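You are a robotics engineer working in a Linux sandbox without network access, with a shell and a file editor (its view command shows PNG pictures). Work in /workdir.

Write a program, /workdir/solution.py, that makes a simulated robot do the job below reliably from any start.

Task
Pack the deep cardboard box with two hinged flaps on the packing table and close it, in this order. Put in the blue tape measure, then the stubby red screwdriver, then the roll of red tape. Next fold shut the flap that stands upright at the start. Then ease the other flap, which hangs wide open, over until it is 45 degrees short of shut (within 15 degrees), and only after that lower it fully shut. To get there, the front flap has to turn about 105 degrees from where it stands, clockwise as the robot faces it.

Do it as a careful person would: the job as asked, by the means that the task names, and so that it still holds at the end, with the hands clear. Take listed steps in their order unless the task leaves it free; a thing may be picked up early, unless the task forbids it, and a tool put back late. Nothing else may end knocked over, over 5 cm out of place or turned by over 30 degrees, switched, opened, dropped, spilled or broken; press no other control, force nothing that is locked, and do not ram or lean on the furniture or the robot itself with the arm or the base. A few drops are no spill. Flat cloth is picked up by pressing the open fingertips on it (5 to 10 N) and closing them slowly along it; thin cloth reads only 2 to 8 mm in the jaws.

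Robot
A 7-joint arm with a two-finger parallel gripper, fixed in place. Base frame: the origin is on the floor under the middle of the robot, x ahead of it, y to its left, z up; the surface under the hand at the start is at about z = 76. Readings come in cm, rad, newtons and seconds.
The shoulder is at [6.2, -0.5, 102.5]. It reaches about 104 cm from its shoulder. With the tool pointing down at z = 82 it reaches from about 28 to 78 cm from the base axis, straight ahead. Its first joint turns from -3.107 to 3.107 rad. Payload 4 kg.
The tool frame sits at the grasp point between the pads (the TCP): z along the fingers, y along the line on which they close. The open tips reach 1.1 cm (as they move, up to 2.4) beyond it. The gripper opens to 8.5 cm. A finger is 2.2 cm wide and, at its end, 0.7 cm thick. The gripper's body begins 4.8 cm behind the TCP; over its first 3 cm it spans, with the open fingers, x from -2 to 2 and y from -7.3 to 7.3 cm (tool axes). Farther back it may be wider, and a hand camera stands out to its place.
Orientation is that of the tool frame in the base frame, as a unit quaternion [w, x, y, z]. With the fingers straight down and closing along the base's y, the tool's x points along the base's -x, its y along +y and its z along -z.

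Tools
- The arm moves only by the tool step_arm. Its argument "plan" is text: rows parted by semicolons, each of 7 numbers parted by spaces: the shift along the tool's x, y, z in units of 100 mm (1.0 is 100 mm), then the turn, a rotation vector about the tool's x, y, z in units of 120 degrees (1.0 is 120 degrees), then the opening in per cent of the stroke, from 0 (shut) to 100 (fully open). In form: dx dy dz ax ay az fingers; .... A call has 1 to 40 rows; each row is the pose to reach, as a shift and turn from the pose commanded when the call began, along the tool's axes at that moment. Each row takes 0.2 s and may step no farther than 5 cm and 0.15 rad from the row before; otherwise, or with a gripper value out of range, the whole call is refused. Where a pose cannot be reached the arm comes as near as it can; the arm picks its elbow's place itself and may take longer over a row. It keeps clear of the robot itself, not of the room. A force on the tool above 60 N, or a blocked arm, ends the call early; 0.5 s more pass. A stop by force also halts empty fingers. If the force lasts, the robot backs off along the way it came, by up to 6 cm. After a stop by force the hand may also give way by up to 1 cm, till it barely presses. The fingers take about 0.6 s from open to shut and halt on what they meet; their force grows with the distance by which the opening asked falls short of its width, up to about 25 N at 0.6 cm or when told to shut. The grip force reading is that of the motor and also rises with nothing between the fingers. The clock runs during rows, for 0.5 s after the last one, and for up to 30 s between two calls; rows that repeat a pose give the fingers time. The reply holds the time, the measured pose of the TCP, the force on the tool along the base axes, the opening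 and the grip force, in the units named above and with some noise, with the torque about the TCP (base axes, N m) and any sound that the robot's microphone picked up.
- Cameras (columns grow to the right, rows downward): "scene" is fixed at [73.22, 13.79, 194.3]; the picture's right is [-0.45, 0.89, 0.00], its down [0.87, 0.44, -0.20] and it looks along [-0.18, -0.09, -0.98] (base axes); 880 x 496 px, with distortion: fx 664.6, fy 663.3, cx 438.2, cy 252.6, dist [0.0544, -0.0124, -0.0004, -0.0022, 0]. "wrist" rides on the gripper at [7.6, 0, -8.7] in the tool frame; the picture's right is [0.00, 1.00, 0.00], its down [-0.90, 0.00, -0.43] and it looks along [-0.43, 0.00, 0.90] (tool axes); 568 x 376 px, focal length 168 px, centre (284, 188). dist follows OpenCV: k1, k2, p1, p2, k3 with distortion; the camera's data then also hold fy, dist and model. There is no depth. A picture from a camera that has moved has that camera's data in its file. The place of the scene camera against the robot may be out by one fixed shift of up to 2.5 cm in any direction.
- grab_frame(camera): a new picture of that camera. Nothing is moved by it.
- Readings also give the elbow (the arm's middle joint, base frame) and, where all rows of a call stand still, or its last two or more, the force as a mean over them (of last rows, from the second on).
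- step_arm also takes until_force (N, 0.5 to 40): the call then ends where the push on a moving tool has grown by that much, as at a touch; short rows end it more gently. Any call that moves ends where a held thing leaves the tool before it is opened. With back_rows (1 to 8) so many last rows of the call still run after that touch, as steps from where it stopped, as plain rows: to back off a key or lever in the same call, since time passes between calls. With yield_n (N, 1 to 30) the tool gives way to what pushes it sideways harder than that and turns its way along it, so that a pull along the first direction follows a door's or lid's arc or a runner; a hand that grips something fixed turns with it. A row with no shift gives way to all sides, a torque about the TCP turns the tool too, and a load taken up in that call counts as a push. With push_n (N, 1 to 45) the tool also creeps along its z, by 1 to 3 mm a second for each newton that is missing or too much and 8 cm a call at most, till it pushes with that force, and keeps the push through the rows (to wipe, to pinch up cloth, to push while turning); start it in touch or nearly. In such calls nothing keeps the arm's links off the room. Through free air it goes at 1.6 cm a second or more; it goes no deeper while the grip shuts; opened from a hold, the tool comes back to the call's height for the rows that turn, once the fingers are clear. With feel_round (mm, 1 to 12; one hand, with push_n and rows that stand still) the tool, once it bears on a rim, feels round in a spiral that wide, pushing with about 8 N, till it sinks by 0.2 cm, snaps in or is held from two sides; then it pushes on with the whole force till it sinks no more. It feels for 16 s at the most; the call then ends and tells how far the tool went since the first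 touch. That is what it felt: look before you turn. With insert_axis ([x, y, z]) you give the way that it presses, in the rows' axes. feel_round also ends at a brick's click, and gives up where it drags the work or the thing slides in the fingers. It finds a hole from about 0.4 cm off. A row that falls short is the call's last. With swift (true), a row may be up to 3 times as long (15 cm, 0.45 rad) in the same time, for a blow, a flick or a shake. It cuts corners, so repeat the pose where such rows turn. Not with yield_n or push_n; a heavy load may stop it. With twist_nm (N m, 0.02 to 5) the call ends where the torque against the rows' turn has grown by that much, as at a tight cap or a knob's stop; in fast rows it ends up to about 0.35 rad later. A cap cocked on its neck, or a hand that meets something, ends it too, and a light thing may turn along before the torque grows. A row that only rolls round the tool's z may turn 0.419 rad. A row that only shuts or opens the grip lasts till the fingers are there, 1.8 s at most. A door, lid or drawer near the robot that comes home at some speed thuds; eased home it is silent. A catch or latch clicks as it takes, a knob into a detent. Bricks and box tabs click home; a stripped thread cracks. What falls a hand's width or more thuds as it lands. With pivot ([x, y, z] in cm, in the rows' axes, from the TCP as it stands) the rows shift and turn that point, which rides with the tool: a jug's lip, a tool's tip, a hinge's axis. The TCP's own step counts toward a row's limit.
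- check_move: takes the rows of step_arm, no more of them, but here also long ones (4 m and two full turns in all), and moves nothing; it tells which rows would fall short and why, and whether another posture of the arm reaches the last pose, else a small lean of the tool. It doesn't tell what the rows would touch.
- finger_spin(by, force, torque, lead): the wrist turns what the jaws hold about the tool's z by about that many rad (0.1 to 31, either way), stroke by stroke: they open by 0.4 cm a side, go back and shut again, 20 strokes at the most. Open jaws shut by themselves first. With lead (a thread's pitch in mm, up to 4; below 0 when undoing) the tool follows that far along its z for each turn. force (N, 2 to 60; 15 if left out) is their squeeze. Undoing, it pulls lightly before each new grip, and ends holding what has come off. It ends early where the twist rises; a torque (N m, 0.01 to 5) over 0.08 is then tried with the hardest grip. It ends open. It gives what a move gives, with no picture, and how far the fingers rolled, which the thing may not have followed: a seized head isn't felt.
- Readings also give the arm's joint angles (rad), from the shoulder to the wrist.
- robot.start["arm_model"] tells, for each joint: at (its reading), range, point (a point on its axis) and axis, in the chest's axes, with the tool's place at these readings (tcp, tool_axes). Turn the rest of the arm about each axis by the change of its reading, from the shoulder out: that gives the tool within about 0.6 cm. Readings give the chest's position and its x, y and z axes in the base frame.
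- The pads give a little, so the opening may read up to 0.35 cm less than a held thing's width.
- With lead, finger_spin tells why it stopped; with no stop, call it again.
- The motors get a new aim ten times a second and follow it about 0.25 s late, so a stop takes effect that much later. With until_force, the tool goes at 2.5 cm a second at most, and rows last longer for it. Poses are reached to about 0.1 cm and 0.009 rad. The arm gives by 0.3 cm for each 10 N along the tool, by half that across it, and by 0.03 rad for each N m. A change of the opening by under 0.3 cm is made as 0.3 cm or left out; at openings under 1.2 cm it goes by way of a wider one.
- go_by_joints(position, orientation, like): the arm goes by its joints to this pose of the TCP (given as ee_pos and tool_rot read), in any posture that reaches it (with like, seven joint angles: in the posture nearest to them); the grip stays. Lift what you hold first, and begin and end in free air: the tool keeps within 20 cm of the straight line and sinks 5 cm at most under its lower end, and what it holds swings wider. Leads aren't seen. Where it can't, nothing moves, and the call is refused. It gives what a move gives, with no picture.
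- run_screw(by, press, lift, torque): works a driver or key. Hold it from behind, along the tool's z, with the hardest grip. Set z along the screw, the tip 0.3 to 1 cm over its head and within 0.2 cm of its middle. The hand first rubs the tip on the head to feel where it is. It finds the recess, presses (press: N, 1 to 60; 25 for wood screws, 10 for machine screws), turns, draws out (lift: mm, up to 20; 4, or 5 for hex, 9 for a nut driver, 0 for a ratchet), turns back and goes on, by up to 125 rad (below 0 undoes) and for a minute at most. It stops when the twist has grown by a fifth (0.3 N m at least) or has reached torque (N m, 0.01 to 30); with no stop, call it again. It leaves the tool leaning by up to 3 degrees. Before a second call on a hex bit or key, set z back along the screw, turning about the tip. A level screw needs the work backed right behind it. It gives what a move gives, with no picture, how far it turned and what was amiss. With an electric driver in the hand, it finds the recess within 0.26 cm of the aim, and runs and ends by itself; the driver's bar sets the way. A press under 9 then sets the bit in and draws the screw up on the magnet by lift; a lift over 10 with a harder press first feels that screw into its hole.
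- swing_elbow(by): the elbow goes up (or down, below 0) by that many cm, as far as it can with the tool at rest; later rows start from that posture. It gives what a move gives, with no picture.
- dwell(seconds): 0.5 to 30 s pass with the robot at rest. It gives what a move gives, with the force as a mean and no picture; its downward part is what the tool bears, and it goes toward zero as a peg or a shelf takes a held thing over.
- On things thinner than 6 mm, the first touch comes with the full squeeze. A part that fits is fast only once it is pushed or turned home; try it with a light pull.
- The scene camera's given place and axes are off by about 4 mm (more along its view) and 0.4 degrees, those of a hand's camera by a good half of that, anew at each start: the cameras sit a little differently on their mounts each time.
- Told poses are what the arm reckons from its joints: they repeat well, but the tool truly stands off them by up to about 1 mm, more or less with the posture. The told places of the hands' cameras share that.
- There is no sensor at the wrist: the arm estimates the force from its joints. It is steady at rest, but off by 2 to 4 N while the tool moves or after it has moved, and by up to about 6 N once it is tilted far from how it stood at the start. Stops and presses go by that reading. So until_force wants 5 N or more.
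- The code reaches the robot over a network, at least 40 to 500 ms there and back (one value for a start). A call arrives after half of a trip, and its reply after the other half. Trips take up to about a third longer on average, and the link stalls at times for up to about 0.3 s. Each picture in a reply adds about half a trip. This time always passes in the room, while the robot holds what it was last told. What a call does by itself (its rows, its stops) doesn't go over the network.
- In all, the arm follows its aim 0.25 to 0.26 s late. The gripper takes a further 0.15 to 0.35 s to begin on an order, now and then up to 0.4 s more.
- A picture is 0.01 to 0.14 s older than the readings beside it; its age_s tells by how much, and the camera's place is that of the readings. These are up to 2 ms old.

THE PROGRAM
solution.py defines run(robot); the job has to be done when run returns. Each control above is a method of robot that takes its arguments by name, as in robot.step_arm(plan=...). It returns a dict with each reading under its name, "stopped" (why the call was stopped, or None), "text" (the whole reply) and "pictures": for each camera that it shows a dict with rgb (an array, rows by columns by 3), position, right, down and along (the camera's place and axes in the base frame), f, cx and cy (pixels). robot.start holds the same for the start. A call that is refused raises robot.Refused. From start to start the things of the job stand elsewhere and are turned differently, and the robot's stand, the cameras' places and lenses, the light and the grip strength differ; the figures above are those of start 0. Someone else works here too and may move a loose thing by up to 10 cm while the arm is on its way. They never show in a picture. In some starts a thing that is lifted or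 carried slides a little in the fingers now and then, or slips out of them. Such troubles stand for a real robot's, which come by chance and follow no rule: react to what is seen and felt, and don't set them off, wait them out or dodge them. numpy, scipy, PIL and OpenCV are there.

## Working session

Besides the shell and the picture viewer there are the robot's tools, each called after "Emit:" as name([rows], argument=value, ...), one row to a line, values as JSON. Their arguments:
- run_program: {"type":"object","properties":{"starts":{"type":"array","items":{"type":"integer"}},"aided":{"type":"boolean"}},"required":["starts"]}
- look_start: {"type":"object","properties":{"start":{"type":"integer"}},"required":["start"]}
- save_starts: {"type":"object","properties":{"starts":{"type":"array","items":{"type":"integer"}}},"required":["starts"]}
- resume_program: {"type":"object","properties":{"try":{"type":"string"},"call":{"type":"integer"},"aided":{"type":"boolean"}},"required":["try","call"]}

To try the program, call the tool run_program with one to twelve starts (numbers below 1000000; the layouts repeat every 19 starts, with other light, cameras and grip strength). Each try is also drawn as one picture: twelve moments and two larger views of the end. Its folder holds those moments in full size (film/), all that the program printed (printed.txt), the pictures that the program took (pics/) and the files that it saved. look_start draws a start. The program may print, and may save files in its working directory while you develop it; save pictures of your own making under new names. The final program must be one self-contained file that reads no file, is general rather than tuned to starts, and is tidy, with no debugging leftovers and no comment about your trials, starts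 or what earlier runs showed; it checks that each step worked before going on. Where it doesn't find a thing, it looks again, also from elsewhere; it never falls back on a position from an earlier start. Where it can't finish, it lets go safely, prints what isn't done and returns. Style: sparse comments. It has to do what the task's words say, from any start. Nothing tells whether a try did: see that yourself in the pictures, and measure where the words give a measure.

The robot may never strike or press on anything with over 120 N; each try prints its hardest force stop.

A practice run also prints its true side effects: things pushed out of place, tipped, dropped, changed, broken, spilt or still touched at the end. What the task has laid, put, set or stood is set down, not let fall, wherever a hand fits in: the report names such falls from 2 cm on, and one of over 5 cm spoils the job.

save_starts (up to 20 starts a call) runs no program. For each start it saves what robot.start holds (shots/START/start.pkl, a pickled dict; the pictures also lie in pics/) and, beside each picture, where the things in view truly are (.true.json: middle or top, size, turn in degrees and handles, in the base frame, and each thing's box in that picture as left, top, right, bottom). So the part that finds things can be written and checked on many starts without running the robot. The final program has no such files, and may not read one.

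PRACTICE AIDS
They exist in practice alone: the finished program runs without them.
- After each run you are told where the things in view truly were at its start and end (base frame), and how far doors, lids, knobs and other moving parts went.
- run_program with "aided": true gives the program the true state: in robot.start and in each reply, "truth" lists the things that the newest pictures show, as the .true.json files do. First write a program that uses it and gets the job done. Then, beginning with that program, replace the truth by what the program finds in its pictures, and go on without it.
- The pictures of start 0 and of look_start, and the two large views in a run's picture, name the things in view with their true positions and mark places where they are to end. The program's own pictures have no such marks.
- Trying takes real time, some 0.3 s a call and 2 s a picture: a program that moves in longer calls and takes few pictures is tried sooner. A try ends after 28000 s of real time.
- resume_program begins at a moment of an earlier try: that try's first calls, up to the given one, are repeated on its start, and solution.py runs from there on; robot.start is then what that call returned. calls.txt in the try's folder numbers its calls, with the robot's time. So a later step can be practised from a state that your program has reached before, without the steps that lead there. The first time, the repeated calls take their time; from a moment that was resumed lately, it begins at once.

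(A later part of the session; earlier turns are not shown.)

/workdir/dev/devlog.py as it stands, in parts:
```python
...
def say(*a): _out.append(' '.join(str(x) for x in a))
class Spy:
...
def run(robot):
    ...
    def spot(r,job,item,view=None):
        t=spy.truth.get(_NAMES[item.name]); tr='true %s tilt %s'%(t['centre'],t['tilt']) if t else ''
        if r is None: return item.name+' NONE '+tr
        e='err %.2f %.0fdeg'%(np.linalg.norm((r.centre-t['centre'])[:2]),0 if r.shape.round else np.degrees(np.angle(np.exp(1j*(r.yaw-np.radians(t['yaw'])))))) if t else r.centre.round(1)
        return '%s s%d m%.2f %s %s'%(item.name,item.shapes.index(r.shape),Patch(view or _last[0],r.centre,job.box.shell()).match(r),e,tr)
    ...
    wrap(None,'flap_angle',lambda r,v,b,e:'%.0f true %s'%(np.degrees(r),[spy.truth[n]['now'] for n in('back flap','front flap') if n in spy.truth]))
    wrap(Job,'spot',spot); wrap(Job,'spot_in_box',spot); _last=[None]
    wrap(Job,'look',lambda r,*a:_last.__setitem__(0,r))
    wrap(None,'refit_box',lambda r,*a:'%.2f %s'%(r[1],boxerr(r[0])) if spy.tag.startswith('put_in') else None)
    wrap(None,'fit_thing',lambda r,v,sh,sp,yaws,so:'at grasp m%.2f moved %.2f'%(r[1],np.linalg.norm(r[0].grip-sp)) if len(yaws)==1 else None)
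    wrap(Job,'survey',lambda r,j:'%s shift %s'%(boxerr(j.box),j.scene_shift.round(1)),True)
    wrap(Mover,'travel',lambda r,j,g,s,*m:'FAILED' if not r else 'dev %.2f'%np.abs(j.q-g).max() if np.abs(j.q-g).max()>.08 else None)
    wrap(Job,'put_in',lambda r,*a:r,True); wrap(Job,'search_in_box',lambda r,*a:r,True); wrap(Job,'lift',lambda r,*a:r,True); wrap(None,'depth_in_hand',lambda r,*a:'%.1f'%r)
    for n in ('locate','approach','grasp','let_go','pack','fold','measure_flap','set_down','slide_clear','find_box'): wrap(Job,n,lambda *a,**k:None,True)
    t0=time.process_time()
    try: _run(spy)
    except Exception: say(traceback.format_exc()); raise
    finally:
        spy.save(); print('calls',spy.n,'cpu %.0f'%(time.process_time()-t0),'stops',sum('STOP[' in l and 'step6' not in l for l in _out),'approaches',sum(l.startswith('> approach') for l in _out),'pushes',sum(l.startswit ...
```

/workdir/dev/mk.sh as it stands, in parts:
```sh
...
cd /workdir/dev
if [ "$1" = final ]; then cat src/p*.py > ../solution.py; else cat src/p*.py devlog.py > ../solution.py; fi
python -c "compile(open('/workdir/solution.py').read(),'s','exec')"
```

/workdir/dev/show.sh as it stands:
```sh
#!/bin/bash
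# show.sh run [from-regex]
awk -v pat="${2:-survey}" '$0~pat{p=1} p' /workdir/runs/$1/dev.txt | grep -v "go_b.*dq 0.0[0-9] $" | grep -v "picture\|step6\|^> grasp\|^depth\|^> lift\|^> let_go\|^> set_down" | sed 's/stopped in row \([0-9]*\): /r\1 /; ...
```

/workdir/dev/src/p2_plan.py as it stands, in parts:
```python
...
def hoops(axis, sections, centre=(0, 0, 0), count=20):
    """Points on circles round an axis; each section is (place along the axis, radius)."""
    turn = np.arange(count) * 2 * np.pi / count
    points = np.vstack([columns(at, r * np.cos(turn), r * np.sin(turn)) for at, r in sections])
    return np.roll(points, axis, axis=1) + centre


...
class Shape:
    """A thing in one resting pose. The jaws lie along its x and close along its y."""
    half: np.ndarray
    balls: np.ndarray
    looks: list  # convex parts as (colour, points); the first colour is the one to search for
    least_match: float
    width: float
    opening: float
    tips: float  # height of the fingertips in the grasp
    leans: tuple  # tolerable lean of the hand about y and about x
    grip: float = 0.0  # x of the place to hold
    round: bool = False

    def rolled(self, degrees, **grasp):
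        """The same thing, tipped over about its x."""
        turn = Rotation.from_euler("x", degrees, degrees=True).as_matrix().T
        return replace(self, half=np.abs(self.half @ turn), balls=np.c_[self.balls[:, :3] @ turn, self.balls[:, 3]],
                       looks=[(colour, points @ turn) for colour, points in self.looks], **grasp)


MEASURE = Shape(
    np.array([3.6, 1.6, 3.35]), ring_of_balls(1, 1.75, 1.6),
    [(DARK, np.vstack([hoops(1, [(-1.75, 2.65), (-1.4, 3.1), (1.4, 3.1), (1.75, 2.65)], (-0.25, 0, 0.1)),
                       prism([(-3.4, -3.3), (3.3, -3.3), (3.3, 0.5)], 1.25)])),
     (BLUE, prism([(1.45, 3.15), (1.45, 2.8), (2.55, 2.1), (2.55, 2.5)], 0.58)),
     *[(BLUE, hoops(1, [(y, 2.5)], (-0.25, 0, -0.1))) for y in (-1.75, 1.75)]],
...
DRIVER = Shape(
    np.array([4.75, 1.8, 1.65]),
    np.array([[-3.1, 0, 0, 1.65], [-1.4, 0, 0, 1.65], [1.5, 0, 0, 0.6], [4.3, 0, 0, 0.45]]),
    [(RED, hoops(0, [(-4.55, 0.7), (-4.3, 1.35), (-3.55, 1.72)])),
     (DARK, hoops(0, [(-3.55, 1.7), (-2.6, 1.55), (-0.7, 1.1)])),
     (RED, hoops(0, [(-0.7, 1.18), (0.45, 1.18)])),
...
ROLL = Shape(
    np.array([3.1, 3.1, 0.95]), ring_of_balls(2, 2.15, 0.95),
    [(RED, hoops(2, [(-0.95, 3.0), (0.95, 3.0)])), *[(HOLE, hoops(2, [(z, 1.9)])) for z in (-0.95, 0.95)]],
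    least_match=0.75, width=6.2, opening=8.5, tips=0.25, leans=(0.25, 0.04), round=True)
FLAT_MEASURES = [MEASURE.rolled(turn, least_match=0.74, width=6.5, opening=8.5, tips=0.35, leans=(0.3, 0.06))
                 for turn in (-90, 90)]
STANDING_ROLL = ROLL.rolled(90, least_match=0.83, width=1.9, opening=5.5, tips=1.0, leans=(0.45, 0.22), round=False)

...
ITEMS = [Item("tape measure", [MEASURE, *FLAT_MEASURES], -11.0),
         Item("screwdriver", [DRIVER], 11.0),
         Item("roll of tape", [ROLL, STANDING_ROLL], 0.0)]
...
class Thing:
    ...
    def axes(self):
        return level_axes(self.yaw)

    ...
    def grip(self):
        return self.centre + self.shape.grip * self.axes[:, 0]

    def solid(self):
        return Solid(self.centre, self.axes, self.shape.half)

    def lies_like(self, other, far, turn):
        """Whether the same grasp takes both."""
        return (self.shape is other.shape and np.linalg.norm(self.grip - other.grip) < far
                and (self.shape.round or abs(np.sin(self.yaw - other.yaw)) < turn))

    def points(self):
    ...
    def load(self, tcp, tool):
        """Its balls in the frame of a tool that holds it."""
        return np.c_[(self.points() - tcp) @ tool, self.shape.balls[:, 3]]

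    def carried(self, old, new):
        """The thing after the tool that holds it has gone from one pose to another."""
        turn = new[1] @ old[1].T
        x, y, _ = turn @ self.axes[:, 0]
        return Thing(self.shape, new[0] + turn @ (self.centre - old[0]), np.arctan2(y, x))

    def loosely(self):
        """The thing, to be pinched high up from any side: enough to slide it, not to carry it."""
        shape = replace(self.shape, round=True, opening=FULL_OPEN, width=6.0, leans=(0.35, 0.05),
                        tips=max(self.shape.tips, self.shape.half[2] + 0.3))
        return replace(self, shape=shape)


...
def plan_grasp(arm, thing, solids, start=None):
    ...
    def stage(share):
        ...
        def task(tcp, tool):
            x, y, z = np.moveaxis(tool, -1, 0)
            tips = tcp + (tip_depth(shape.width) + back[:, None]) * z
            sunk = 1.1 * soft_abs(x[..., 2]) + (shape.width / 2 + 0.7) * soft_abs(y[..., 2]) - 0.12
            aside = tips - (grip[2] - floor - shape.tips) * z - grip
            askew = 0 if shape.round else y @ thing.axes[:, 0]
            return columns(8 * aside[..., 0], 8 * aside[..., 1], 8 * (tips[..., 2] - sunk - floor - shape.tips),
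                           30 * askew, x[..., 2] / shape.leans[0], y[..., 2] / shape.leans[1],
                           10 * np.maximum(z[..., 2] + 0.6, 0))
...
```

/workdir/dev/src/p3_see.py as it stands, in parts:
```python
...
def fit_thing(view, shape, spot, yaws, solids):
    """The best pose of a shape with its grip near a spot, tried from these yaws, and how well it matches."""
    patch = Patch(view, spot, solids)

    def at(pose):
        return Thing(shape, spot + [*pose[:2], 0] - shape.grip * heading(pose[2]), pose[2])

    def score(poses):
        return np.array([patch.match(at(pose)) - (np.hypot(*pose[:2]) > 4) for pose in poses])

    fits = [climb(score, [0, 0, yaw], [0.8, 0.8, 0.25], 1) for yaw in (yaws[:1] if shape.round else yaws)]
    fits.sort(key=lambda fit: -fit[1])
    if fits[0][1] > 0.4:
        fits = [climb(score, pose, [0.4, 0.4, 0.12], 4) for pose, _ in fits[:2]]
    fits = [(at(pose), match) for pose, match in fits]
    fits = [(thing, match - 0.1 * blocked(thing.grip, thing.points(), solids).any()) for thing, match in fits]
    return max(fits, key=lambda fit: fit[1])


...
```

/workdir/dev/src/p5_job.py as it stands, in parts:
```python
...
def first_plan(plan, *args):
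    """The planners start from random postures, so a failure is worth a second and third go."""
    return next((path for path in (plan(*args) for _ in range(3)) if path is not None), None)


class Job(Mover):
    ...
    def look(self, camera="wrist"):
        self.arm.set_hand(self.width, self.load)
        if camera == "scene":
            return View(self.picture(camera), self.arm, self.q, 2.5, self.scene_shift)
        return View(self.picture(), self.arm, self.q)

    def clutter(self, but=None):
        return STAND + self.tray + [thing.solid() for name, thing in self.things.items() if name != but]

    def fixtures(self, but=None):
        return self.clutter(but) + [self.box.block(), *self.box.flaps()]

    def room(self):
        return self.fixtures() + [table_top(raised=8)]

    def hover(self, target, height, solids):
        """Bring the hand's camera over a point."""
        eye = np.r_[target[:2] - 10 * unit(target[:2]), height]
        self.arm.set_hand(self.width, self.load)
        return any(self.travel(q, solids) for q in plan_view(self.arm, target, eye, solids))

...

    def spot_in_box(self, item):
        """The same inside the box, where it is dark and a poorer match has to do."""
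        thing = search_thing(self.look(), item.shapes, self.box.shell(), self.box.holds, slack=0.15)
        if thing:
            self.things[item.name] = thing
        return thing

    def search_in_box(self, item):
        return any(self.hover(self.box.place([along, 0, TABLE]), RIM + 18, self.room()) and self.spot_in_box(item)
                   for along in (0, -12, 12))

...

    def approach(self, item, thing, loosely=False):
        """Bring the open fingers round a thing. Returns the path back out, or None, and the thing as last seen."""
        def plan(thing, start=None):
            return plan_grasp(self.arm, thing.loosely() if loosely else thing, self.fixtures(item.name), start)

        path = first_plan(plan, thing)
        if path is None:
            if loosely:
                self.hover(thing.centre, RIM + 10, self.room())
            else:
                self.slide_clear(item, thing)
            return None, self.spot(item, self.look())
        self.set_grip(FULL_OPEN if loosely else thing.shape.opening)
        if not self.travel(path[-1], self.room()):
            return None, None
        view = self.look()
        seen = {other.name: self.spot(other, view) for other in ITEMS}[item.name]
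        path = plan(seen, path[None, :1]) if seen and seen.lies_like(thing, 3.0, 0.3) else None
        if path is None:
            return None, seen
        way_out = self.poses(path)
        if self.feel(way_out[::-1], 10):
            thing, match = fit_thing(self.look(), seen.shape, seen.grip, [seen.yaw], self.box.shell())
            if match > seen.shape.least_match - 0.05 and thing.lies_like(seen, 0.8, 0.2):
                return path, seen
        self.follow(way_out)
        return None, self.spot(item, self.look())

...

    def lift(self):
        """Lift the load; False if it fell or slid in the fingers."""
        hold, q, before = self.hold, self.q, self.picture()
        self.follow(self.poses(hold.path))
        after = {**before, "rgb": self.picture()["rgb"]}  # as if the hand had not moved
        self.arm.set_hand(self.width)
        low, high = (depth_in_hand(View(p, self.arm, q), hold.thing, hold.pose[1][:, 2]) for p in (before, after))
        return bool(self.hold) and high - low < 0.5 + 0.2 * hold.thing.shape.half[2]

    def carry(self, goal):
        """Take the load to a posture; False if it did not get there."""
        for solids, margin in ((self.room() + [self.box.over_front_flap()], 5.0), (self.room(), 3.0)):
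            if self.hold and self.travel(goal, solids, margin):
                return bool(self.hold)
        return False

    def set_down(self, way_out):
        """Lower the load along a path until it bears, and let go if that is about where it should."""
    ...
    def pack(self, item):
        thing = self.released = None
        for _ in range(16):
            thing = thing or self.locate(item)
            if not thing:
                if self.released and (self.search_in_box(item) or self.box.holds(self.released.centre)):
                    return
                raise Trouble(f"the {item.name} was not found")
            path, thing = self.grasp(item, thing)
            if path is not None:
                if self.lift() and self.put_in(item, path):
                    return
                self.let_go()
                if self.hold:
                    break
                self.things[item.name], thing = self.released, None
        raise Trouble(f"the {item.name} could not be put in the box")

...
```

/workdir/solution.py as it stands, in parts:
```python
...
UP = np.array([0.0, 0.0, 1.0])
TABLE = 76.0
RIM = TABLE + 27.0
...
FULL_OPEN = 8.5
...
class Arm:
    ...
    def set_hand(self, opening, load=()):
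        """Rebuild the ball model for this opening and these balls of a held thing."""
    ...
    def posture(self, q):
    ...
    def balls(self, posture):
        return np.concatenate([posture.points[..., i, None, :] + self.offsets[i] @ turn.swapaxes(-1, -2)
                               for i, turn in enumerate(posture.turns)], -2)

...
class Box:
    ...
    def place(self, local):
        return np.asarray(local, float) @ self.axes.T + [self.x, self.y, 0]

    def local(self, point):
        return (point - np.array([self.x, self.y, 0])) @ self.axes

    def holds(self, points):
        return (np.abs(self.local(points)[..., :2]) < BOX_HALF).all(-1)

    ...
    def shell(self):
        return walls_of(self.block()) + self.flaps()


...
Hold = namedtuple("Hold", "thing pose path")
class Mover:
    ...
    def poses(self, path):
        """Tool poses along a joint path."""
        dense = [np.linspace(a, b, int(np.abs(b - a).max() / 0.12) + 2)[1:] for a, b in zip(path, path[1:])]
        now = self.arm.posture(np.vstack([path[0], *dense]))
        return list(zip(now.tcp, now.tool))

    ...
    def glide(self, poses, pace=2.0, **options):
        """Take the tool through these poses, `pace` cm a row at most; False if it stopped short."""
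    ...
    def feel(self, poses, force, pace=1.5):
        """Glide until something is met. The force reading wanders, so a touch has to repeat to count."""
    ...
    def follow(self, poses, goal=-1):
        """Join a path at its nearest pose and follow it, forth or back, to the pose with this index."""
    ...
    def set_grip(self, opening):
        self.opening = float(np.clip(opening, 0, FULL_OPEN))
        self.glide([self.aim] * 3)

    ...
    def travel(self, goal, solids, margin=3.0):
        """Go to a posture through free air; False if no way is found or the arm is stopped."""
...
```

```bash
cd /workdir/dev; python - <<'E'
def sub(f,a,b):
    s=open(f).read(); assert s.count(a)==1,(f,a,s.count(a)); open(f,'w').write(s.replace(a,b))
f='src/p2_plan.py'
sub(f,"    round: bool = False\n","    ways: int = 1  # from how many directions it can be gripped; 0 for any\n")
sub(f,"leans=(0.25, 0.04), round=True)","leans=(0.25, 0.04), ways=0)")
sub(f,"least_match=0.74, width=6.5, opening=8.5, tips=0.35, leans=(0.3, 0.06))","least_match=0.74, width=6.8, opening=8.5, tips=0.35, leans=(0.3, 0.06), ways=2)")
sub(f,"leans=(0.45, 0.22), round=False)","leans=(0.45, 0.22), ways=1)")
sub(f,'''        return (self.shape is other.shape and np.linalg.norm(self.grip - other.grip) < far
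                and (self.shape.round or abs(np.sin(self.yaw - other.yaw)) < turn))
''','''        return (self.shape.width == other.shape.width and np.linalg.norm(self.grip - other.grip) < far
                and abs(self.askew(other.yaw)) < turn)

    def askew(self, yaw):
        """About how far jaws that lie at this yaw are turned from a way to grip it."""
        return np.sin(self.shape.ways * (yaw - self.yaw)) / max(self.shape.ways, 1)
''')
sub(f,'''        """The thing, to be pinched high up from any side: enough to slide it, not to carry it."""
        shape = replace(self.shape, round=True, opening=FULL_OPEN, width=6.0, leans=(0.35, 0.05),
                        tips=max(self.shape.tips, self.shape.half[2] + 0.3))
        return replace(self, shape=shape)
''','''        """The thing, to be pinched from any side: enough to slide it, not to carry it."""
        shape = replace(self.shape, ways=0, opening=FULL_OPEN, width=6.0, tips=1.2, leans=(0.35, 0.05))
        return replace(self, shape=shape)
''')
sub(f,"            askew = 0 if shape.round else y @ thing.axes[:, 0]\n","            askew = thing.askew(np.arctan2(-y[..., 0], y[..., 1]))\n")
sub('src/p3_see.py',"for yaw in (yaws[:1] if shape.round else yaws)]","for yaw in (yaws if shape.ways else yaws[:1])]")
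f='src/p5_job.py'
s=open(f).read()
a=s.index("    def spot_in_box(self, item):"); b=s.index("    def search_in_box(")
s=s[:a]+'''    def spot_all(self, item):
        """Look for an item and for those that come after it. Returns the first."""
        view = self.look()
        return [self.spot(other, view) for other in ITEMS[ITEMS.index(item):]][0]

    def spot_in_box(self, item):
        """It is dark in the box, so a poorer match will do at the place where the item was let go."""
        def expected(at):
            return self.box.holds(at) & (np.linalg.norm(at - self.released.grip, axis=-1) < 4)

        search = partial(search_thing, self.look(), item.shapes, self.box.shell())
        thing = search(expected, slack=0.2) or search(self.box.holds, slack=0.03)
        if thing:
            self.things[item.name] = thing
        return thing

'''+s[b:]
a=s.index("    def approach(self"); b=s.index("    def lift(self")
s=s[:a]+'''    def way_to(self, item, thing, loosely=False, start=None):
        return first_plan(plan_grasp, self.arm, thing.loosely() if loosely else thing, self.fixtures(item.name), start)

    def way_in(self, item):
        return first_plan(plan_set_down, self.arm, self.box, self.hold.thing.shape, self.load, self.hold.pose[1][2],
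                          self.clutter(), item.slot)

    def approach(self, item, thing, path, loosely=False):
        """Bring the open fingers round a thing. Returns the path back out, or None, and the thing as last seen."""
        self.set_grip(FULL_OPEN if loosely else thing.shape.opening)
        if not self.travel(path[-1], self.room()):
            return None, None
        seen = self.spot_all(item)
        path = self.way_to(item, seen, loosely, path[None, :1]) if seen and seen.lies_like(thing, 3.0, 0.3) else None
        if path is None:
            return None, seen
        way_out = self.poses(path)
        if self.feel(way_out[::-1], 10):
            thing, match = fit_thing(self.look(), seen.shape, seen.grip, [seen.yaw], self.box.shell())
            if match > seen.shape.least_match - 0.05 and thing.lies_like(seen, 0.8, 0.2):
                return path, seen
        self.follow(way_out)
        return None, self.spot_all(item)

    def make_room(self, item, thing):
        """Where no grasp fits, look closer; if the thing is still hemmed in, draw it clear along the table."""
        self.hover(thing.centre, RIM, self.room())
        thing = self.spot_all(item)
        if not thing or self.way_to(item, thing) is not None:
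            return thing
        path = self.way_to(item, thing, loosely=True)
        if path is not None:
            path, thing = self.approach(item, thing, path, loosely=True)
        if path is None:
            return thing
        self.set_grip(0)
        tcp, tool = self.aim
        self.arm.set_hand(self.width, thing.load(tcp, tool))
        shifts = 7 * hoops(2, [(0, 1)])
        gaps = self.arm.gaps(self.arm.balls(self.arm.posture(self.q)) + shifts[:, None], self.fixtures(item.name))
        self.feel([(tcp + shifts[np.exp(-gaps / 2).sum(1).argmin()], tool)], 10, pace=0.6)
        self.set_grip(FULL_OPEN)
        self.follow([(at + self.tcp - tcp, axes) for at, axes in self.poses(path)])
        return self.spot_all(item)

    def grasp(self, item, thing):
        """Take hold of a thing. Returns the path into the box, or None, and the thing as last seen."""
        way_out = self.way_to(item, thing)
        if way_out is None:
            return None, self.make_room(item, thing)
        way_out, thing = self.approach(item, thing, way_out)
        if way_out is None:
            return None, thing
        self.set_grip(0)
        if abs(self.width - thing.shape.width) < 0.6:
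            self.hold = Hold(self.things.pop(item.name), (self.tcp, self.tool), way_out)
            path = self.way_in(item)
            if path is not None:
                return path, thing
        self.hold = None
        self.set_grip(thing.shape.opening)
        self.follow(self.poses(way_out))
        return None, self.spot_all(item)

'''+s[b:]
open(f,'w').write(s)
sub(f,'''                if self.released and (self.search_in_box(item) or self.box.holds(self.released.centre)):
                    return
''','''                if self.released and (self.search_in_box(item) or self.box.holds(self.released.centre)):
                    print(f"The {item.name} left the hand over the box and is nowhere outside it.")
                    return
''')
d='devlog.py'
sub(d,"0 if r.shape.round else","0 if not r.shape.ways else")
sub(d,"'slide_clear'","'make_room'")
E
grep -n "round\b" src/*.py | grep -v "np.round\|# \|\"\"\"" ; cat > inj_wall.py <<'E'

# put the screwdriver against the box wall first (truth only steers the injection)
del ITEMS[2:]; del ITEMS[0]
Job.fold=lambda *a:None
_lift=Job.lift; _done=[]
def _wall(self):
    ok=_lift(self)
    if not ok or _done: return ok
    _done.append(1); say('INJECT wall')
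    box=self.box; loc=box.local(np.array([6.,0,0])); hold=self.hold
    side=np.sign(loc[1]); rng=np.random.default_rng(int(abs(box.x)*100))
    for along in rng.permutation([-8,-3,3,8]):
      for flip in (0,np.pi):
        c=box.place([along,side*(10.45+8.5),TABLE+1.65]); t=Thing(DRIVER,c,box.yaw+flip+rng.uniform(-.3,.3))
        others=[Thing(s,np.r_[spy.truth[n]['centre'][:2],TABLE+s.half[2]],np.radians(spy.truth[n]['yaw'])).solid() for spy in [self.robot] for n,s in(('tape measure',MEASURE),('insulating tape',ROLL)) if n in spy.truth]
        path=first_plan(plan_grasp,self.arm,t,self.fixtures()+others)
        if path is None: continue
        now=self.arm.posture(path[0]); got=hold.thing.carried(hold.pose,(now.tcp,now.tool))
        self.carry(path[-1]); self.set_down(self.poses(path))
        if self.hold: return False
        self.set_grip(8.5)
        tcp,tool=self.aim; n=-side*box.axes[:,1]
        self.glide([(tcp+0.3*UP,tool)])
        self.follow(self.poses(path)); self.set_grip(0)
        # flick it toward the wall with shut fingers
        p0=np.r_[got.grip[:2],TABLE+3.2]-4.5*n
        tl=Rotation.from_rotvec(0.45*np.cross(-UP,n)).as_matrix()@tool
        self.glide([(p0+10*UP,tl)]); self.glide([(p0,tl)]); self.glide([(p0+8.3*n,tl)],0.5); self.glide([(p0,tl),(p0+12*UP,tl)])
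        return False
    say('INJECT impossible'); return ok
Job.lift=_wall
E
./mk.sh; cat inj_wall.py >> ../solution.py
```

```text
src/p3_see.py:56:        self.free = self.enlarge(~body) * cv2.erode(inside, np.ones((7, 7)), borderValue=0).round()
```

Emit:
run_program(starts=[37,40,41,46,47,48], aided=true)

```text
start 37: the program ran to its end; ended at 414 s after 149 calls; force stops 0; side effects: none; picture: runs/021_start37/film.png
truly, at the start (base frame, cm): tape measure middle [45.2, 25.0, 79.3], turned -73.0 degrees; open cardboard box middle [74.1, 5.7, 89.5], turned 170.0 degrees; stubby screwdriver middle [48.0, 1.6, 77.6], turned 99.0 degrees; insulating tape middle [46.3, -17.3, 76.9], turned 120.0 degrees; back flap middle [70.8, -13.8, 112.6], turned to 90.0 degrees (shut 0.0, open 170.0); front flap middle [78.8, 33.5, 107.9], turned to 150.3 degrees (shut 0.0, open 170.0)
truly, at the end (base frame, cm): tape measure middle [45.2, 25.0, 79.3], turned -73.0 degrees; open cardboard box middle [75.4, 5.3, 89.5], turned 172.0 degrees; stubby screwdriver middle [60.4, 5.8, 77.6], turned -157.0 degrees; insulating tape middle [46.3, -17.3, 76.9], turned 120.0 degrees; back flap middle [72.6, -14.3, 112.6], turned to 90.0 degrees (shut 0.0, open 170.0); front flap middle [79.2, 33.2, 107.9], turned to 150.6 degrees (shut 0.0, open 170.0)
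truly, parts that move: back flap turns from 0 (shut) to 170 (open) degrees: 90 at the start, 90 to 90 on the way, 90 at the end; front flap turns from 0 (shut) to 170 (open) degrees: 150.3 at the start, 150.3 to 150.6 on the way, 150.6 at the end
Stopped: the screwdriver could not be put in the box. Not done: put in the screwdriver, shut the upright flap, ease the other flap to 45 degrees, shut the other flap.
calls 149 cpu 39 stops 0 approaches 16 pushes 0

start 40: the program ran to its end; ended at 178 s after 72 calls; force stops 0; side effects: none; picture: runs/021_start40/film.png
truly, at the start (base frame, cm): tape measure middle [53.2, 27.3, 79.3], turned 104.0 degrees; open cardboard box middle [75.1, 6.7, 89.5], turned -159.0 degrees; stubby screwdriver middle [44.1, 13.8, 77.6], turned -23.0 degrees; insulating tape middle [51.5, 2.3, 76.9], turned -179.0 degrees; back flap middle [82.2, -11.8, 112.6], turned to 90.0 degrees (shut 0.0, open 170.0); front flap middle [65.0, 33.0, 107.9], turned to 150.3 degrees (shut 0.0, open 170.0)
truly, at the end (base frame, cm): tape measure middle [53.2, 27.3, 79.3], turned 104.0 degrees; open cardboard box middle [76.1, 6.8, 89.5], turned -160.0 degrees; stubby screwdriver middle [71.2, 16.7, 78.0], turned 57.0 degrees; insulating tape middle [46.3, 6.5, 76.9], turned -176.0 degrees; back flap middle [82.8, -11.9, 112.6], turned to 90.0 degrees (shut 0.0, open 170.0); front flap middle [66.5, 33.3, 107.8], turned to 151.0 degrees (shut 0.0, open 170.0)
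truly, parts that move: back flap turns from 0 (shut) to 170 (open) degrees: 90 at the start, 90 to 90 on the way, 90 at the end; front flap turns from 0 (shut) to 170 (open) degrees: 150.3 at the start, 150.3 to 151 on the way, 151 at the end
The box is packed and shut.
calls 72 cpu 14 stops 0 approaches 3 pushes 0

start 41: the program ran to its end; ended at 135 s after 66 calls; force stops 0; side effects: none; picture: runs/021_start41/film.png
truly, at the start (base frame, cm): tape measure middle [47.8, 12.1, 79.3], turned 12.0 degrees; open cardboard box middle [71.3, 8.3, 89.5], turned -22.0 degrees; stubby screwdriver middle [33.0, -10.9, 77.6], turned -68.0 degrees; insulating tape middle [44.0, -8.5, 76.9], turned 131.0 degrees; back flap middle [78.8, 26.6, 112.6], turned to 90.0 degrees (shut 0.0, open 170.0); front flap middle [60.6, -17.8, 107.9], turned to 150.3 degrees (shut 0.0, open 170.0)
truly, at the end (base frame, cm): tape measure middle [50.8, 18.9, 79.3], turned -55.0 degrees; open cardboard box middle [71.3, 8.3, 89.5], turned -22.0 degrees; stubby screwdriver middle [65.8, 1.3, 78.0], turned -164.0 degrees; insulating tape middle [44.0, -8.5, 76.9], turned 131.0 degrees; back flap middle [78.8, 26.6, 112.6], turned to 90.0 degrees (shut 0.0, open 170.0); front flap middle [60.6, -17.8, 107.9], turned to 150.4 degrees (shut 0.0, open 170.0)
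truly, parts that move: back flap turns from 0 (shut) to 170 (open) degrees: 90 at the start, 90 to 90 on the way, 90 at the end; front flap turns from 0 (shut) to 170 (open) degrees: 150.3 at the start, 150.3 to 150.4 on the way, 150.4 at the end
The box is packed and shut.
calls 66 cpu 13 stops 1 approaches 3 pushes 0

start 46: the program ran to its end; ended at 264 s after 114 calls; force stops 0; side effects: none; picture: runs/021_start46/film.png
truly, at the start (base frame, cm): tape measure middle [49.5, 25.0, 79.3], turned 159.0 degrees; open cardboard box middle [84.1, 6.9, 89.5], turned -177.0 degrees; stubby screwdriver middle [45.5, 2.5, 77.6], turned -98.0 degrees; insulating tape middle [59.2, -10.8, 76.9], turned 104.0 degrees; back flap middle [85.2, -12.9, 112.6], turned to 90.0 degrees (shut 0.0, open 170.0); front flap middle [82.5, 35.0, 107.9], turned to 150.3 degrees (shut 0.0, open 170.0)
truly, at the end (base frame, cm): tape measure middle [49.5, 25.0, 79.3], turned 159.0 degrees; open cardboard box middle [84.1, 6.9, 89.5], turned -177.0 degrees; stubby screwdriver middle [86.7, 16.2, 77.8], turned 70.0 degrees; insulating tape middle [59.2, -10.8, 76.9], turned 104.0 degrees; back flap middle [85.2, -12.9, 112.6], turned to 90.0 degrees (shut 0.0, open 170.0); front flap middle [82.5, 35.1, 107.9], turned to 150.4 degrees (shut 0.0, open 170.0)
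truly, parts that move: back flap turns from 0 (shut) to 170 (open) degrees: 90 at the start, 90 to 90 on the way, 90 at the end; front flap turns from 0 (shut) to 170 (open) degrees: 150.3 at the start, 150.3 to 150.4 on the way, 150.4 at the end
The box is packed and shut.
calls 114 cpu 18 stops 2 approaches 7 pushes 0

start 47: the program ran to its end; ended at 137 s after 66 calls; force stops 0; side effects: none; picture: runs/021_start47/film.png
truly, at the start (base frame, cm): tape measure middle [47.7, 20.1, 79.3], turned -177.0 degrees; open cardboard box middle [81.6, -1.4, 89.5], turned 173.0 degrees; stubby screwdriver middle [47.6, 33.5, 77.6], turned -66.0 degrees; insulating tape middle [50.1, -11.2, 76.9], turned -24.0 degrees; back flap middle [79.1, -21.1, 112.6], turned to 90.0 degrees (shut 0.0, open 170.0); front flap middle [85.2, 26.6, 107.9], turned to 150.3 degrees (shut 0.0, open 170.0)
truly, at the end (base frame, cm): tape measure middle [47.7, 20.1, 79.3], turned -177.0 degrees; open cardboard box middle [81.6, -1.4, 89.5], turned 173.0 degrees; stubby screwdriver middle [83.8, 8.4, 78.1], turned 41.0 degrees; insulating tape middle [50.1, -11.2, 76.9], turned -24.0 degrees; back flap middle [79.1, -21.1, 112.6], turned to 90.0 degrees (shut 0.0, open 170.0); front flap middle [85.2, 26.6, 107.9], turned to 150.4 degrees (shut 0.0, open 170.0)
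truly, parts that move: back flap turns from 0 (shut) to 170 (open) degrees: 90 at the start, 90 to 90 on the way, 90 at the end; front flap turns from 0 (shut) to 170 (open) degrees: 150.3 at the start, 150.3 to 150.4 on the way, 150.4 at the end
The box is packed and shut.
calls 66 cpu 13 stops 2 approaches 3 pushes 0

start 48: the program ran to its end; ended at 164 s after 67 calls; force stops 0; side effects: none; picture: runs/021_start48/film.png
truly, at the start (base frame, cm): tape measure middle [68.2, 20.0, 79.3], turned 95.0 degrees; open cardboard box middle [49.8, -22.4, 89.5], turned 132.0 degrees; stubby screwdriver middle [59.9, 18.7, 77.6], turned -82.0 degrees; insulating tape middle [29.3, 25.6, 76.9], turned 179.0 degrees; back flap middle [35.2, -35.8, 112.6], turned to 90.0 degrees (shut 0.0, open 170.0); front flap middle [70.6, -3.4, 107.9], turned to 150.3 degrees (shut 0.0, open 170.0)
truly, at the end (base frame, cm): tape measure middle [68.2, 20.0, 79.3], turned 95.0 degrees; open cardboard box middle [49.8, -22.4, 89.5], turned 132.0 degrees; stubby screwdriver middle [57.6, -14.4, 78.0], turned -115.0 degrees; insulating tape middle [29.3, 25.6, 76.9], turned 179.0 degrees; back flap middle [35.2, -35.8, 112.6], turned to 90.0 degrees (shut 0.0, open 170.0); front flap middle [70.6, -3.4, 107.9], turned to 150.4 degrees (shut 0.0, open 170.0)
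truly, parts that move: back flap turns from 0 (shut) to 170 (open) degrees: 90 at the start, 90 to 90 on the way, 90 at the end; front flap turns from 0 (shut) to 170 (open) degrees: 150.3 at the start, 150.3 to 150.4 on the way, 150.4 at the end
The box is packed and shut.
calls 67 cpu 30 stops 0 approaches 4 pushes 0
```

```bash
cd /workdir/dev; ./show.sh 021_start37 INJECT | head -70; echo ======; ./show.sh 021_start46 INJECT | grep -v "travel dev" | head -120
```

```text
INJECT wall
best_path gap 2.03
  #22 step15 t50.0 [55.39, 10.08, 83.73] F[1.0, -1.8, -1.1] w3.52 g21 
  #24 step t55.6 [55.71, 9.89, 79.66] F[0.7, -2.2, -1.4] w3.52 g20 
  #26 step t59.2 [55.77, 9.83, 78.78] F[0.6, -1.3, 0.5] w4.73 g0 
  #27 step t60.7 [55.77, 9.83, 78.78] F[0.6, -1.3, 0.5] w8.51 g0 
  #28 step t61.5 [55.78, 9.83, 79.11] F[0.6, -2.5, 0.0] w8.51 g0 
  #29 step t63.9 [55.14, 10.17, 89.81] F[-0.1, -0.8, -1.1] w8.51 g0 
  #30 step t65.9 [55.17, 10.17, 89.72] F[1.3, -1.6, -1.4] w0.00 g17 
  #31 step t67.7 [51.27, 10.5, 89.25] F[-1.0, -2.0, 0.7] w0.00 g17 
  #32 step t69.4 [51.31, 10.4, 79.2] F[-0.8, -2.4, 1.0] w0.00 g17 
  #33 step t73.4 [59.45, 9.07, 79.21] F[-0.8, -1.9, -0.3] w0.00 g17 
  #34 step t76.4 [51.32, 10.48, 91.22] F[-1.0, -2.7, 0.2] w0.00 g17 
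lift False
> locate:screwdriver
spot screwdriver NONE true [60.4, 5.8, 77.6] tilt 0
spot screwdriver s0 m0.84 err 0.48 -7deg true [60.4, 5.8, 77.6] tilt 0
best_path FAILED
best_path FAILED
best_path FAILED
> make_room:screwdriver
spot screwdriver s0 m0.86 err 0.17 -3deg true [60.4, 5.8, 77.6] tilt 0
best_path FAILED
best_path FAILED
best_path FAILED
best_path gap 0.80
> approach:screwdriver
  #40 step t85.7 [51.8, -0.88, 93.25] F[-1.0, -2.2, -0.9] w8.51 g0 
spot screwdriver s0 m0.88 err 0.14 -4deg true [60.4, 5.8, 77.6] tilt 0
best_path FAILED
best_path FAILED
best_path FAILED
best_path FAILED
best_path FAILED
best_path FAILED
> make_room:screwdriver
spot screwdriver s0 m0.88 err 0.32 -3deg true [60.4, 5.8, 77.6] tilt 0
best_path FAILED
best_path FAILED
best_path FAILED
best_path gap 0.83
> approach:screwdriver
  #48 step t104.5 [47.84, 4.41, 91.78] F[0.1, -1.7, -0.3] w8.51 g0 
spot screwdriver s0 m0.86 err 0.28 -4deg true [60.4, 5.8, 77.6] tilt 0
best_path FAILED
best_path FAILED
best_path FAILED
best_path FAILED
best_path FAILED
best_path FAILED
> make_room:screwdriver
spot screwdriver s0 m0.87 err 0.38 -4deg true [60.4, 5.8, 77.6] tilt 0
best_path FAILED
best_path FAILED
best_path FAILED
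best_path gap 0.89
> approach:screwdriver
  #55 step t124.3 [47.96, 4.57, 91.77] F[-0.5, -1.7, -0.4] w8.51 g0 
spot screwdriver s0 m0.88 err 0.12 -5deg true [60.4, 5.8, 77.6] tilt 0
best_path FAILED
best_path FAILED
best_path FAILED
best_path FAILED
best_path FAILED
best_path FAILED
> make_room:screwdriver
spot screwdriver s0 m0.88 err 0.36 -3deg true [60.4, 5.8, 77.6] tilt 0
best_path FAILED
best_path FAILED
best_path FAILED
======
INJECT wall
best_path gap 2.12
  #33 step15 t58.3 [65.09, 6.99, 83.74] F[-2.0, 0.4, -0.4] w3.61 g20 
  #35 step t64.1 [65.36, 6.98, 79.56] F[-1.5, 0.7, -2.2] w3.61 g20 
  #37 step t67.7 [65.34, 7.01, 78.78] F[-1.4, 0.5, -1.0] w4.81 g0 
  #38 step t69.5 [65.34, 7.01, 78.79] F[-1.3, 0.7, -1.1] w8.49 g0 
  #39 step t70.3 [65.45, 6.96, 79.09] F[-2.0, 0.3, -1.0] w8.49 g0 
  #40 step t72.7 [64.99, 6.83, 89.75] F[-0.4, 1.0, -2.5] w8.49 g0 
  #41 step t74.7 [64.98, 6.82, 89.74] F[-0.3, 1.2, -2.4] w0.00 g12 
  #42 step t76.5 [60.99, 6.82, 89.23] F[-0.5, 0.5, -0.4] w0.00 g12 
  #43 step t78.3 [60.99, 6.77, 79.16] F[-1.5, 0.4, -0.2] w0.00 g12 
  #44 step t82.2 [69.27, 7.26, 79.1] F[-1.4, 0.7, 0.3] w0.00 g12 
  #45 step t85.2 [60.99, 6.72, 91.22] F[-0.7, 1.2, -0.1] w0.00 g12 
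lift False
> locate:screwdriver
spot screwdriver s0 m0.77 err 4.71 164deg true [69.2, 2.8, 77.4] tilt 78
best_path gap 1.04
> approach:screwdriver
  #47 step t87.7 [60.99, 6.73, 91.18] F[-1.2, 1.2, -0.1] w6.21 g0 
spot screwdriver s0 m0.88 err 0.68 -6deg true [69.2, 2.8, 77.4] tilt 78
best_path FAILED
best_path FAILED
best_path FAILED
best_path FAILED
best_path FAILED
best_path FAILED
> make_room:screwdriver
spot screwdriver s0 m0.76 err 4.51 174deg true [69.2, 2.8, 77.4] tilt 78
best_path gap 0.80
best_path gap 0.80
> approach:screwdriver
  #58 step t122.3 [61.67, -3.48, 93.8] F[-1.1, -0.1, -0.5] w6.21 g0 
spot screwdriver s0 m0.88 err 0.61 -6deg true [69.2, 2.8, 77.4] tilt 78
best_path FAILED
best_path FAILED
best_path FAILED
best_path FAILED
best_path FAILED
best_path FAILED
> make_room:screwdriver
spot screwdriver s0 m0.88 err 0.94 -8deg true [69.2, 2.8, 77.4] tilt 78
best_path FAILED
best_path FAILED
best_path FAILED
best_path gap 2.02
> approach:screwdriver
  #68 step t154.2 [61.36, -3.67, 93.77] F[-0.5, 1.2, -0.5] w8.51 g0 
spot screwdriver s0 m0.77 err 4.22 178deg true [69.2, 2.8, 77.4] tilt 78
best_path gap 2.03
  #71 step10 t163.9 [69.99, 4.23, 79.4] F[-1.2, 1.1, 1.4] w8.51 g0 
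fit_thing at grasp m0.67 moved 0.40
  #73 step t166.4 [70.03, 4.18, 79.43] F[-1.7, 0.4, 3.8] w3.40 g19 
  #74 step10 t169.8 [63.01, 4.16, 79.4] F[-0.7, 0.2, 0.4] w3.40 g20 
  #75 step t171.8 [63.02, 4.19, 79.41] F[-0.4, 0.4, -0.1] w8.51 g0 
  #76 step t174.2 [60.8, 4.36, 90.15] F[-1.1, 0.2, 0.0] w8.51 g0 
spot screwdriver s0 m0.92 err 0.59 -8deg true [62.0, 3.0, 77.4] tilt 78
best_path gap 4.10
> approach:screwdriver
  #78 step t176.3 [60.81, 4.33, 90.1] F[-1.1, -0.1, 0.3] w6.23 g0 
spot screwdriver s0 m0.92 err 0.45 -7deg true [62.0, 3.0, 77.4] tilt 78
best_path gap 4.06
  #84 step10 t201.0 [64.04, 4.02, 78.75] F[-0.7, 1.3, 0.8] w6.23 g0 
fit_thing at grasp m0.94 moved 0.10
  #86 step t202.8 [64.03, 4.03, 78.73] F[-0.8, 1.7, 1.0] w3.15 g20 
best_path gap 1.71
  #88 step t205.0 [63.92, 4.02, 84.44] F[-0.8, 0.8, -1.8] w0.00 g16 STOP[r6 the held thing left the tool
  #89 step t206.6 [63.67, 3.94, 89.73] F[-0.5, 1.2, -0.8] w0.00 g16 
lift False
> locate:screwdriver
spot screwdriver NONE true [62.1, 3.5, 77.4] tilt 78
spot screwdriver s0 m0.92 err 0.51 -6deg true [62.1, 3.5, 77.4] tilt 78
best_path gap 3.88
> approach:screwdriver
  #93 step t209.5 [63.6, 3.91, 89.75] F[-0.8, 0.5, -1.1] w6.23 g0 
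spot screwdriver s0 m0.92 err 0.58 -6deg true [62.1, 3.5, 77.4] tilt 78
best_path gap 3.93
  #96 step10 t216.2 [64.11, 4.51, 78.68] F[-1.2, 0.2, 0.1] w6.23 g0 
fit_thing at grasp m0.93 moved 0.14
  #98 step t218.1 [64.12, 4.5, 78.73] F[-0.9, -0.1, -0.2] w3.15 g19 
best_path gap 1.71
  #100 step t221.1 [63.78, 4.36, 89.71] F[-1.8, 1.1, -1.5] w3.15 g20 
lift True
> put_in:screwdriver
refit_box 0.49 err [ 0.6  -0.25] 0.6deg
  #107 step15 t247.9 [84.52, 13.01, 84.33] F[-0.5, 0.4, -1.4] w3.15 g20 
  #109 step t253.9 [85.4, 14.06, 80.07] F[-0.6, 0.0, -2.0] w3.15 g20 
  #111 step t257.4 [85.42, 14.06, 79.36] F[0.0, 0.2, 0.8] w4.37 g0 
  #112 step t259.9 [86.1, 13.21, 89.86] F[0.0, 1.0, 0.1] w4.37 g0 
spot_in_box screwdriver s0 m0.75 err 3.72 156deg true [86.7, 16.2, 77.8] tilt 78
  #114 step t263.8 [87.27, 16.33, 111.04] F[-0.6, 1.9, 0.0] w4.37 g0 
put_in True
> fold (-1, 0, 5)
> fold (1, 45, 10)
> fold (1, 0, 5)
```

```bash
cd /workdir/dev; for s in 40 41 47 48; do echo == $s; ./show.sh 021_start$s INJECT | grep -v "travel dev" | awk '/> locate/{p=1} p' | head -40; done
```

```text
== 40
> locate:screwdriver
spot screwdriver s0 m0.86 err 0.92 -2deg true [59.4, 8.7, 77.6] tilt 0
best_path FAILED
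best_path FAILED
best_path FAILED
> make_room:screwdriver
spot screwdriver s0 m0.80 err 4.24 -177deg true [59.4, 8.7, 77.6] tilt 0
best_path FAILED
best_path FAILED
best_path FAILED
best_path gap 1.18
> approach:screwdriver
  #38 step t85.8 [51.55, 2.08, 93.28] F[-0.6, 0.6, -1.0] w8.52 g0 
spot screwdriver s0 m0.90 err 0.22 -3deg true [59.4, 8.7, 77.6] tilt 0
best_path gap 0.81
  #44 step10 t108.1 [60.48, 9.89, 79.37] F[-0.5, 0.7, -1.3] w8.52 g0 
fit_thing at grasp m0.86 moved 0.60
  #46 step t111.1 [60.5, 9.88, 79.41] F[-0.4, 0.8, -1.8] w3.84 g32 
  #47 step10 t114.5 [53.84, 7.65, 79.43] F[-0.6, 1.4, -1.1] w3.80 g32 
  #48 step t116.6 [53.87, 7.68, 79.43] F[-0.4, 1.7, -1.4] w8.52 g0 
  #49 step t119.3 [51.19, 6.32, 89.86] F[0.7, -0.7, -1.9] w8.52 g0 
spot screwdriver s0 m0.89 err 0.14 -2deg true [52.7, 6.5, 77.6] tilt 0
best_path gap 2.62
> approach:screwdriver
  #51 step t121.7 [51.2, 6.32, 89.86] F[0.7, -0.6, -2.4] w6.24 g0 
spot screwdriver s0 m0.89 err 0.14 -1deg true [52.7, 6.5, 77.6] tilt 0
best_path gap 2.58
  #54 step10 t129.7 [54.69, 7.87, 78.72] F[-1.4, -0.6, -1.4] w6.24 g0 
fit_thing at grasp m0.91 moved 0.25
  #56 step t132.1 [54.7, 7.88, 78.72] F[-1.3, -0.5, -1.4] w3.56 g32 
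best_path gap 2.59
  #58 step t135.4 [54.3, 7.71, 89.74] F[-0.5, -0.9, -3.8] w3.56 g32 
lift True
> put_in:screwdriver
refit_box 0.57 err [-0.34  0.06] -0.2deg
  #65 step15 t161.8 [70.25, 14.61, 84.12] F[0.8, -1.7, -2.9] w3.56 g31 
  #67 step t167.6 [70.11, 14.68, 79.88] F[-0.4, -1.0, -2.3] w3.56 g31 
  #69 step t171.3 [70.12, 14.64, 79.14] F[-0.5, -1.2, -1.6] w4.72 g0 
  #70 step t173.7 [71.61, 14.07, 89.61] F[0.3, -1.3, -2.6] w4.72 g0 
spot_in_box screwdriver s0 m0.92 err 0.28 -1deg true [71.2, 16.7, 78.0] tilt 0
== 41
> locate:screwdriver
spot screwdriver NONE true [44.7, 5.5, 77.9] tilt 34
spot screwdriver s0 m0.77 err 4.10 137deg true [44.7, 5.5, 77.9] tilt 34
best_path gap 4.75
> approach:screwdriver
  #42 step t83.1 [46.9, 7.63, 80.06] F[-4.0, -3.6, 24.3] w6.46 g2 
spot screwdriver s0 m0.84 err 0.56 6deg true [41.0, 5.7, 77.6] tilt 22
best_path gap 4.75
> approach:screwdriver
  #50 step t97.7 [45.44, 6.82, 89.73] F[-0.6, -1.7, 2.4] w6.21 g0 
spot screwdriver s0 m0.89 err 0.46 4deg true [41.0, 5.7, 77.6] tilt 22
best_path gap 4.75
  #53 step10 t105.9 [40.99, 8.45, 78.63] F[-0.4, -1.6, 3.9] w6.21 g0 
fit_thing at grasp m0.90 moved 0.10
  #55 step t107.5 [40.99, 8.45, 78.74] F[-0.9, -2.0, 3.1] w3.58 g33 
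best_path gap 2.73
  #57 step t110.6 [40.85, 8.33, 89.75] F[-0.7, -1.4, 0.5] w3.58 g34 
lift True
> put_in:screwdriver
refit_box 0.54 err [-0.83 -0.18] -0.1deg
  #63 step15 t128.9 [68.35, 1.71, 87.87] F[1.4, -1.6, 2.4] w0.00 g27 STOP[r24 the held thing left the tool
  #64 step t130.0 [69.24, 2.26, 89.85] F[-0.9, -1.2, 1.3] w0.00 g27 
spot_in_box screwdriver s0 m0.60 err 1.27 -18deg true [65.8, 1.3, 78.0] tilt 0
  #66 step t134.6 [75.89, 4.21, 112.56] F[-0.5, -0.8, 1.0] w0.00 g27 
put_in True
> fold (-1, 0, 5)
> fold (1, 45, 10)
> fold (1, 0, 5)
== 47
> locate:screwdriver
spot screwdriver s0 m0.82 err 0.66 -6deg true [60.9, -0.9, 77.6] tilt 0
best_path gap 2.44
> approach:screwdriver
  #32 step t63.7 [58.42, 2.06, 91.15] F[0.4, 0.3, 0.1] w6.21 g0 
spot screwdriver s0 m0.94 err 0.27 -2deg true [60.9, -0.9, 77.6] tilt 0
best_path gap 2.63
  #36 step10 t76.0 [63.03, -0.97, 78.69] F[-0.1, -0.1, -1.1] w6.21 g0 
fit_thing at grasp m0.94 moved 0.05
  #38 step t78.2 [63.1, -0.94, 78.75] F[-1.1, 0.2, 0.4] w3.56 g40 
best_path gap 2.24
  #40 step t80.8 [62.87, -0.86, 85.98] F[-1.6, 0.4, -0.1] w0.00 g20 STOP[r7 the held thing left the tool
  #41 step t82.0 [62.58, -0.86, 89.68] F[-1.3, 1.8, -0.3] w0.00 g33 
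lift False
> locate:screwdriver
spot screwdriver NONE true [60.5, -2.8, 77.7] tilt 42
spot screwdriver s0 m0.92 err 0.49 -5deg true [60.5, -2.8, 77.7] tilt 42
best_path gap 2.58
> approach:screwdriver
  #45 step t85.3 [62.61, -0.84, 89.71] F[-0.9, 2.4, -0.6] w6.23 g0 
spot screwdriver s0 m0.91 err 0.41 -4deg true [60.5, -2.8, 77.7] tilt 42
best_path gap 2.59
  #48 step10 t92.1 [62.77, -2.88, 78.71] F[1.6, -0.8, 0.6] w6.23 g0 
fit_thing at grasp m0.91 moved 0.10
  #50 step t94.0 [62.8, -2.91, 78.74] F[-1.2, 1.1, 0.6] w3.61 g41 
best_path gap 2.24
  #52 step t97.1 [62.37, -2.85, 89.77] F[1.3, -0.1, -0.1] w3.61 g41 
lift True
> put_in:screwdriver
refit_box 0.58 err [0.15 0.1 ] -0.3deg
  #59 step15 t120.1 [81.18, 6.01, 84.27] F[1.4, 0.6, 0.0] w3.52 g40 
  #61 step t126.4 [81.63, 6.83, 79.71] F[-0.2, 0.3, -1.9] w3.52 g41 
  #63 step t130.1 [81.73, 6.87, 79.14] F[-0.8, 1.5, 0.1] w4.71 g0 
  #64 step t132.7 [83.13, 6.79, 89.8] F[0.5, 0.6, 1.1] w4.71 g0 
spot_in_box screwdriver s0 m0.85 err 0.47 -7deg true [83.8, 8.4, 78.1] tilt 42
  #66 step t136.6 [85.29, 9.78, 110.78] F[1.4, 0.0, 0.0] w4.71 g0 
put_in True
> fold (-1, 0, 5)
> fold (1, 45, 10)
> fold (1, 0, 5)
== 48
> locate:screwdriver
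spot screwdriver s0 m0.79 err 0.52 -1deg true [41.5, -9.4, 77.6] tilt 0
best_path gap 1.47
> approach:screwdriver
  #39 step t77.8 [38.02, -1.37, 91.15] F[-0.7, -0.2, 0.7] w6.24 g0 
travel FAILED
> locate:screwdriver
spot screwdriver s0 m0.75 err 0.38 5deg true [41.5, -9.4, 77.6] tilt 0
best_path gap 1.11
> approach:screwdriver
  #41 step t87.8 [38.02, -1.37, 91.15] F[-0.7, -0.1, 0.8] w6.24 g0 
travel FAILED
> locate:screwdriver
spot screwdriver NONE true [41.5, -9.4, 77.6] tilt 0
spot screwdriver s0 m0.76 err 4.49 -175deg true [41.5, -9.4, 77.6] tilt 0
best_path gap 0.85
> approach:screwdriver
  #44 step t98.3 [38.02, -1.37, 91.15] F[-0.7, -0.2, 0.6] w6.24 g0 
spot screwdriver s0 m0.89 err 0.11 -1deg true [41.5, -9.4, 77.6] tilt 0
best_path gap 0.97
  #49 step10 t115.0 [42.9, -10.65, 78.96] F[-0.5, 0.2, -0.1] w6.24 g0 
fit_thing at grasp m0.88 moved 0.32
  #51 step t116.8 [42.89, -10.64, 78.98] F[-0.5, 0.4, -0.2] w3.59 g36 
best_path gap 2.76
  #53 step t119.9 [40.78, -8.86, 89.51] F[-0.2, 0.0, 0.4] w3.59 g36 
lift True
> put_in:screwdriver
refit_box 0.46 err [0.87 0.26] -0.2deg
  #60 step15 t148.2 [56.88, -14.38, 84.43] F[0.7, -0.1, 0.2] w3.59 g36 
  #62 step t154.1 [58.14, -12.8, 80.09] F[0.2, 2.1, -2.1] w3.59 g36 
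  #64 step t157.5 [58.25, -12.7, 79.38] F[-1.2, 1.4, 1.1] w4.81 g0 
  #65 step t159.9 [59.06, -13.35, 89.95] F[-0.8, 1.3, -1.0] w4.81 g0 
spot_in_box screwdriver s0 m0.82 err 0.29 -3deg true [57.6, -14.4, 78.0] tilt 0
  #67 step t163.9 [64.26, -16.17, 111.44] F[0.1, 1.8, -1.2] w4.81 g0 
put_in True
> fold (-1, 0, 5)
> fold (1, 45, 10)
> fold (1, 0, 5)
```

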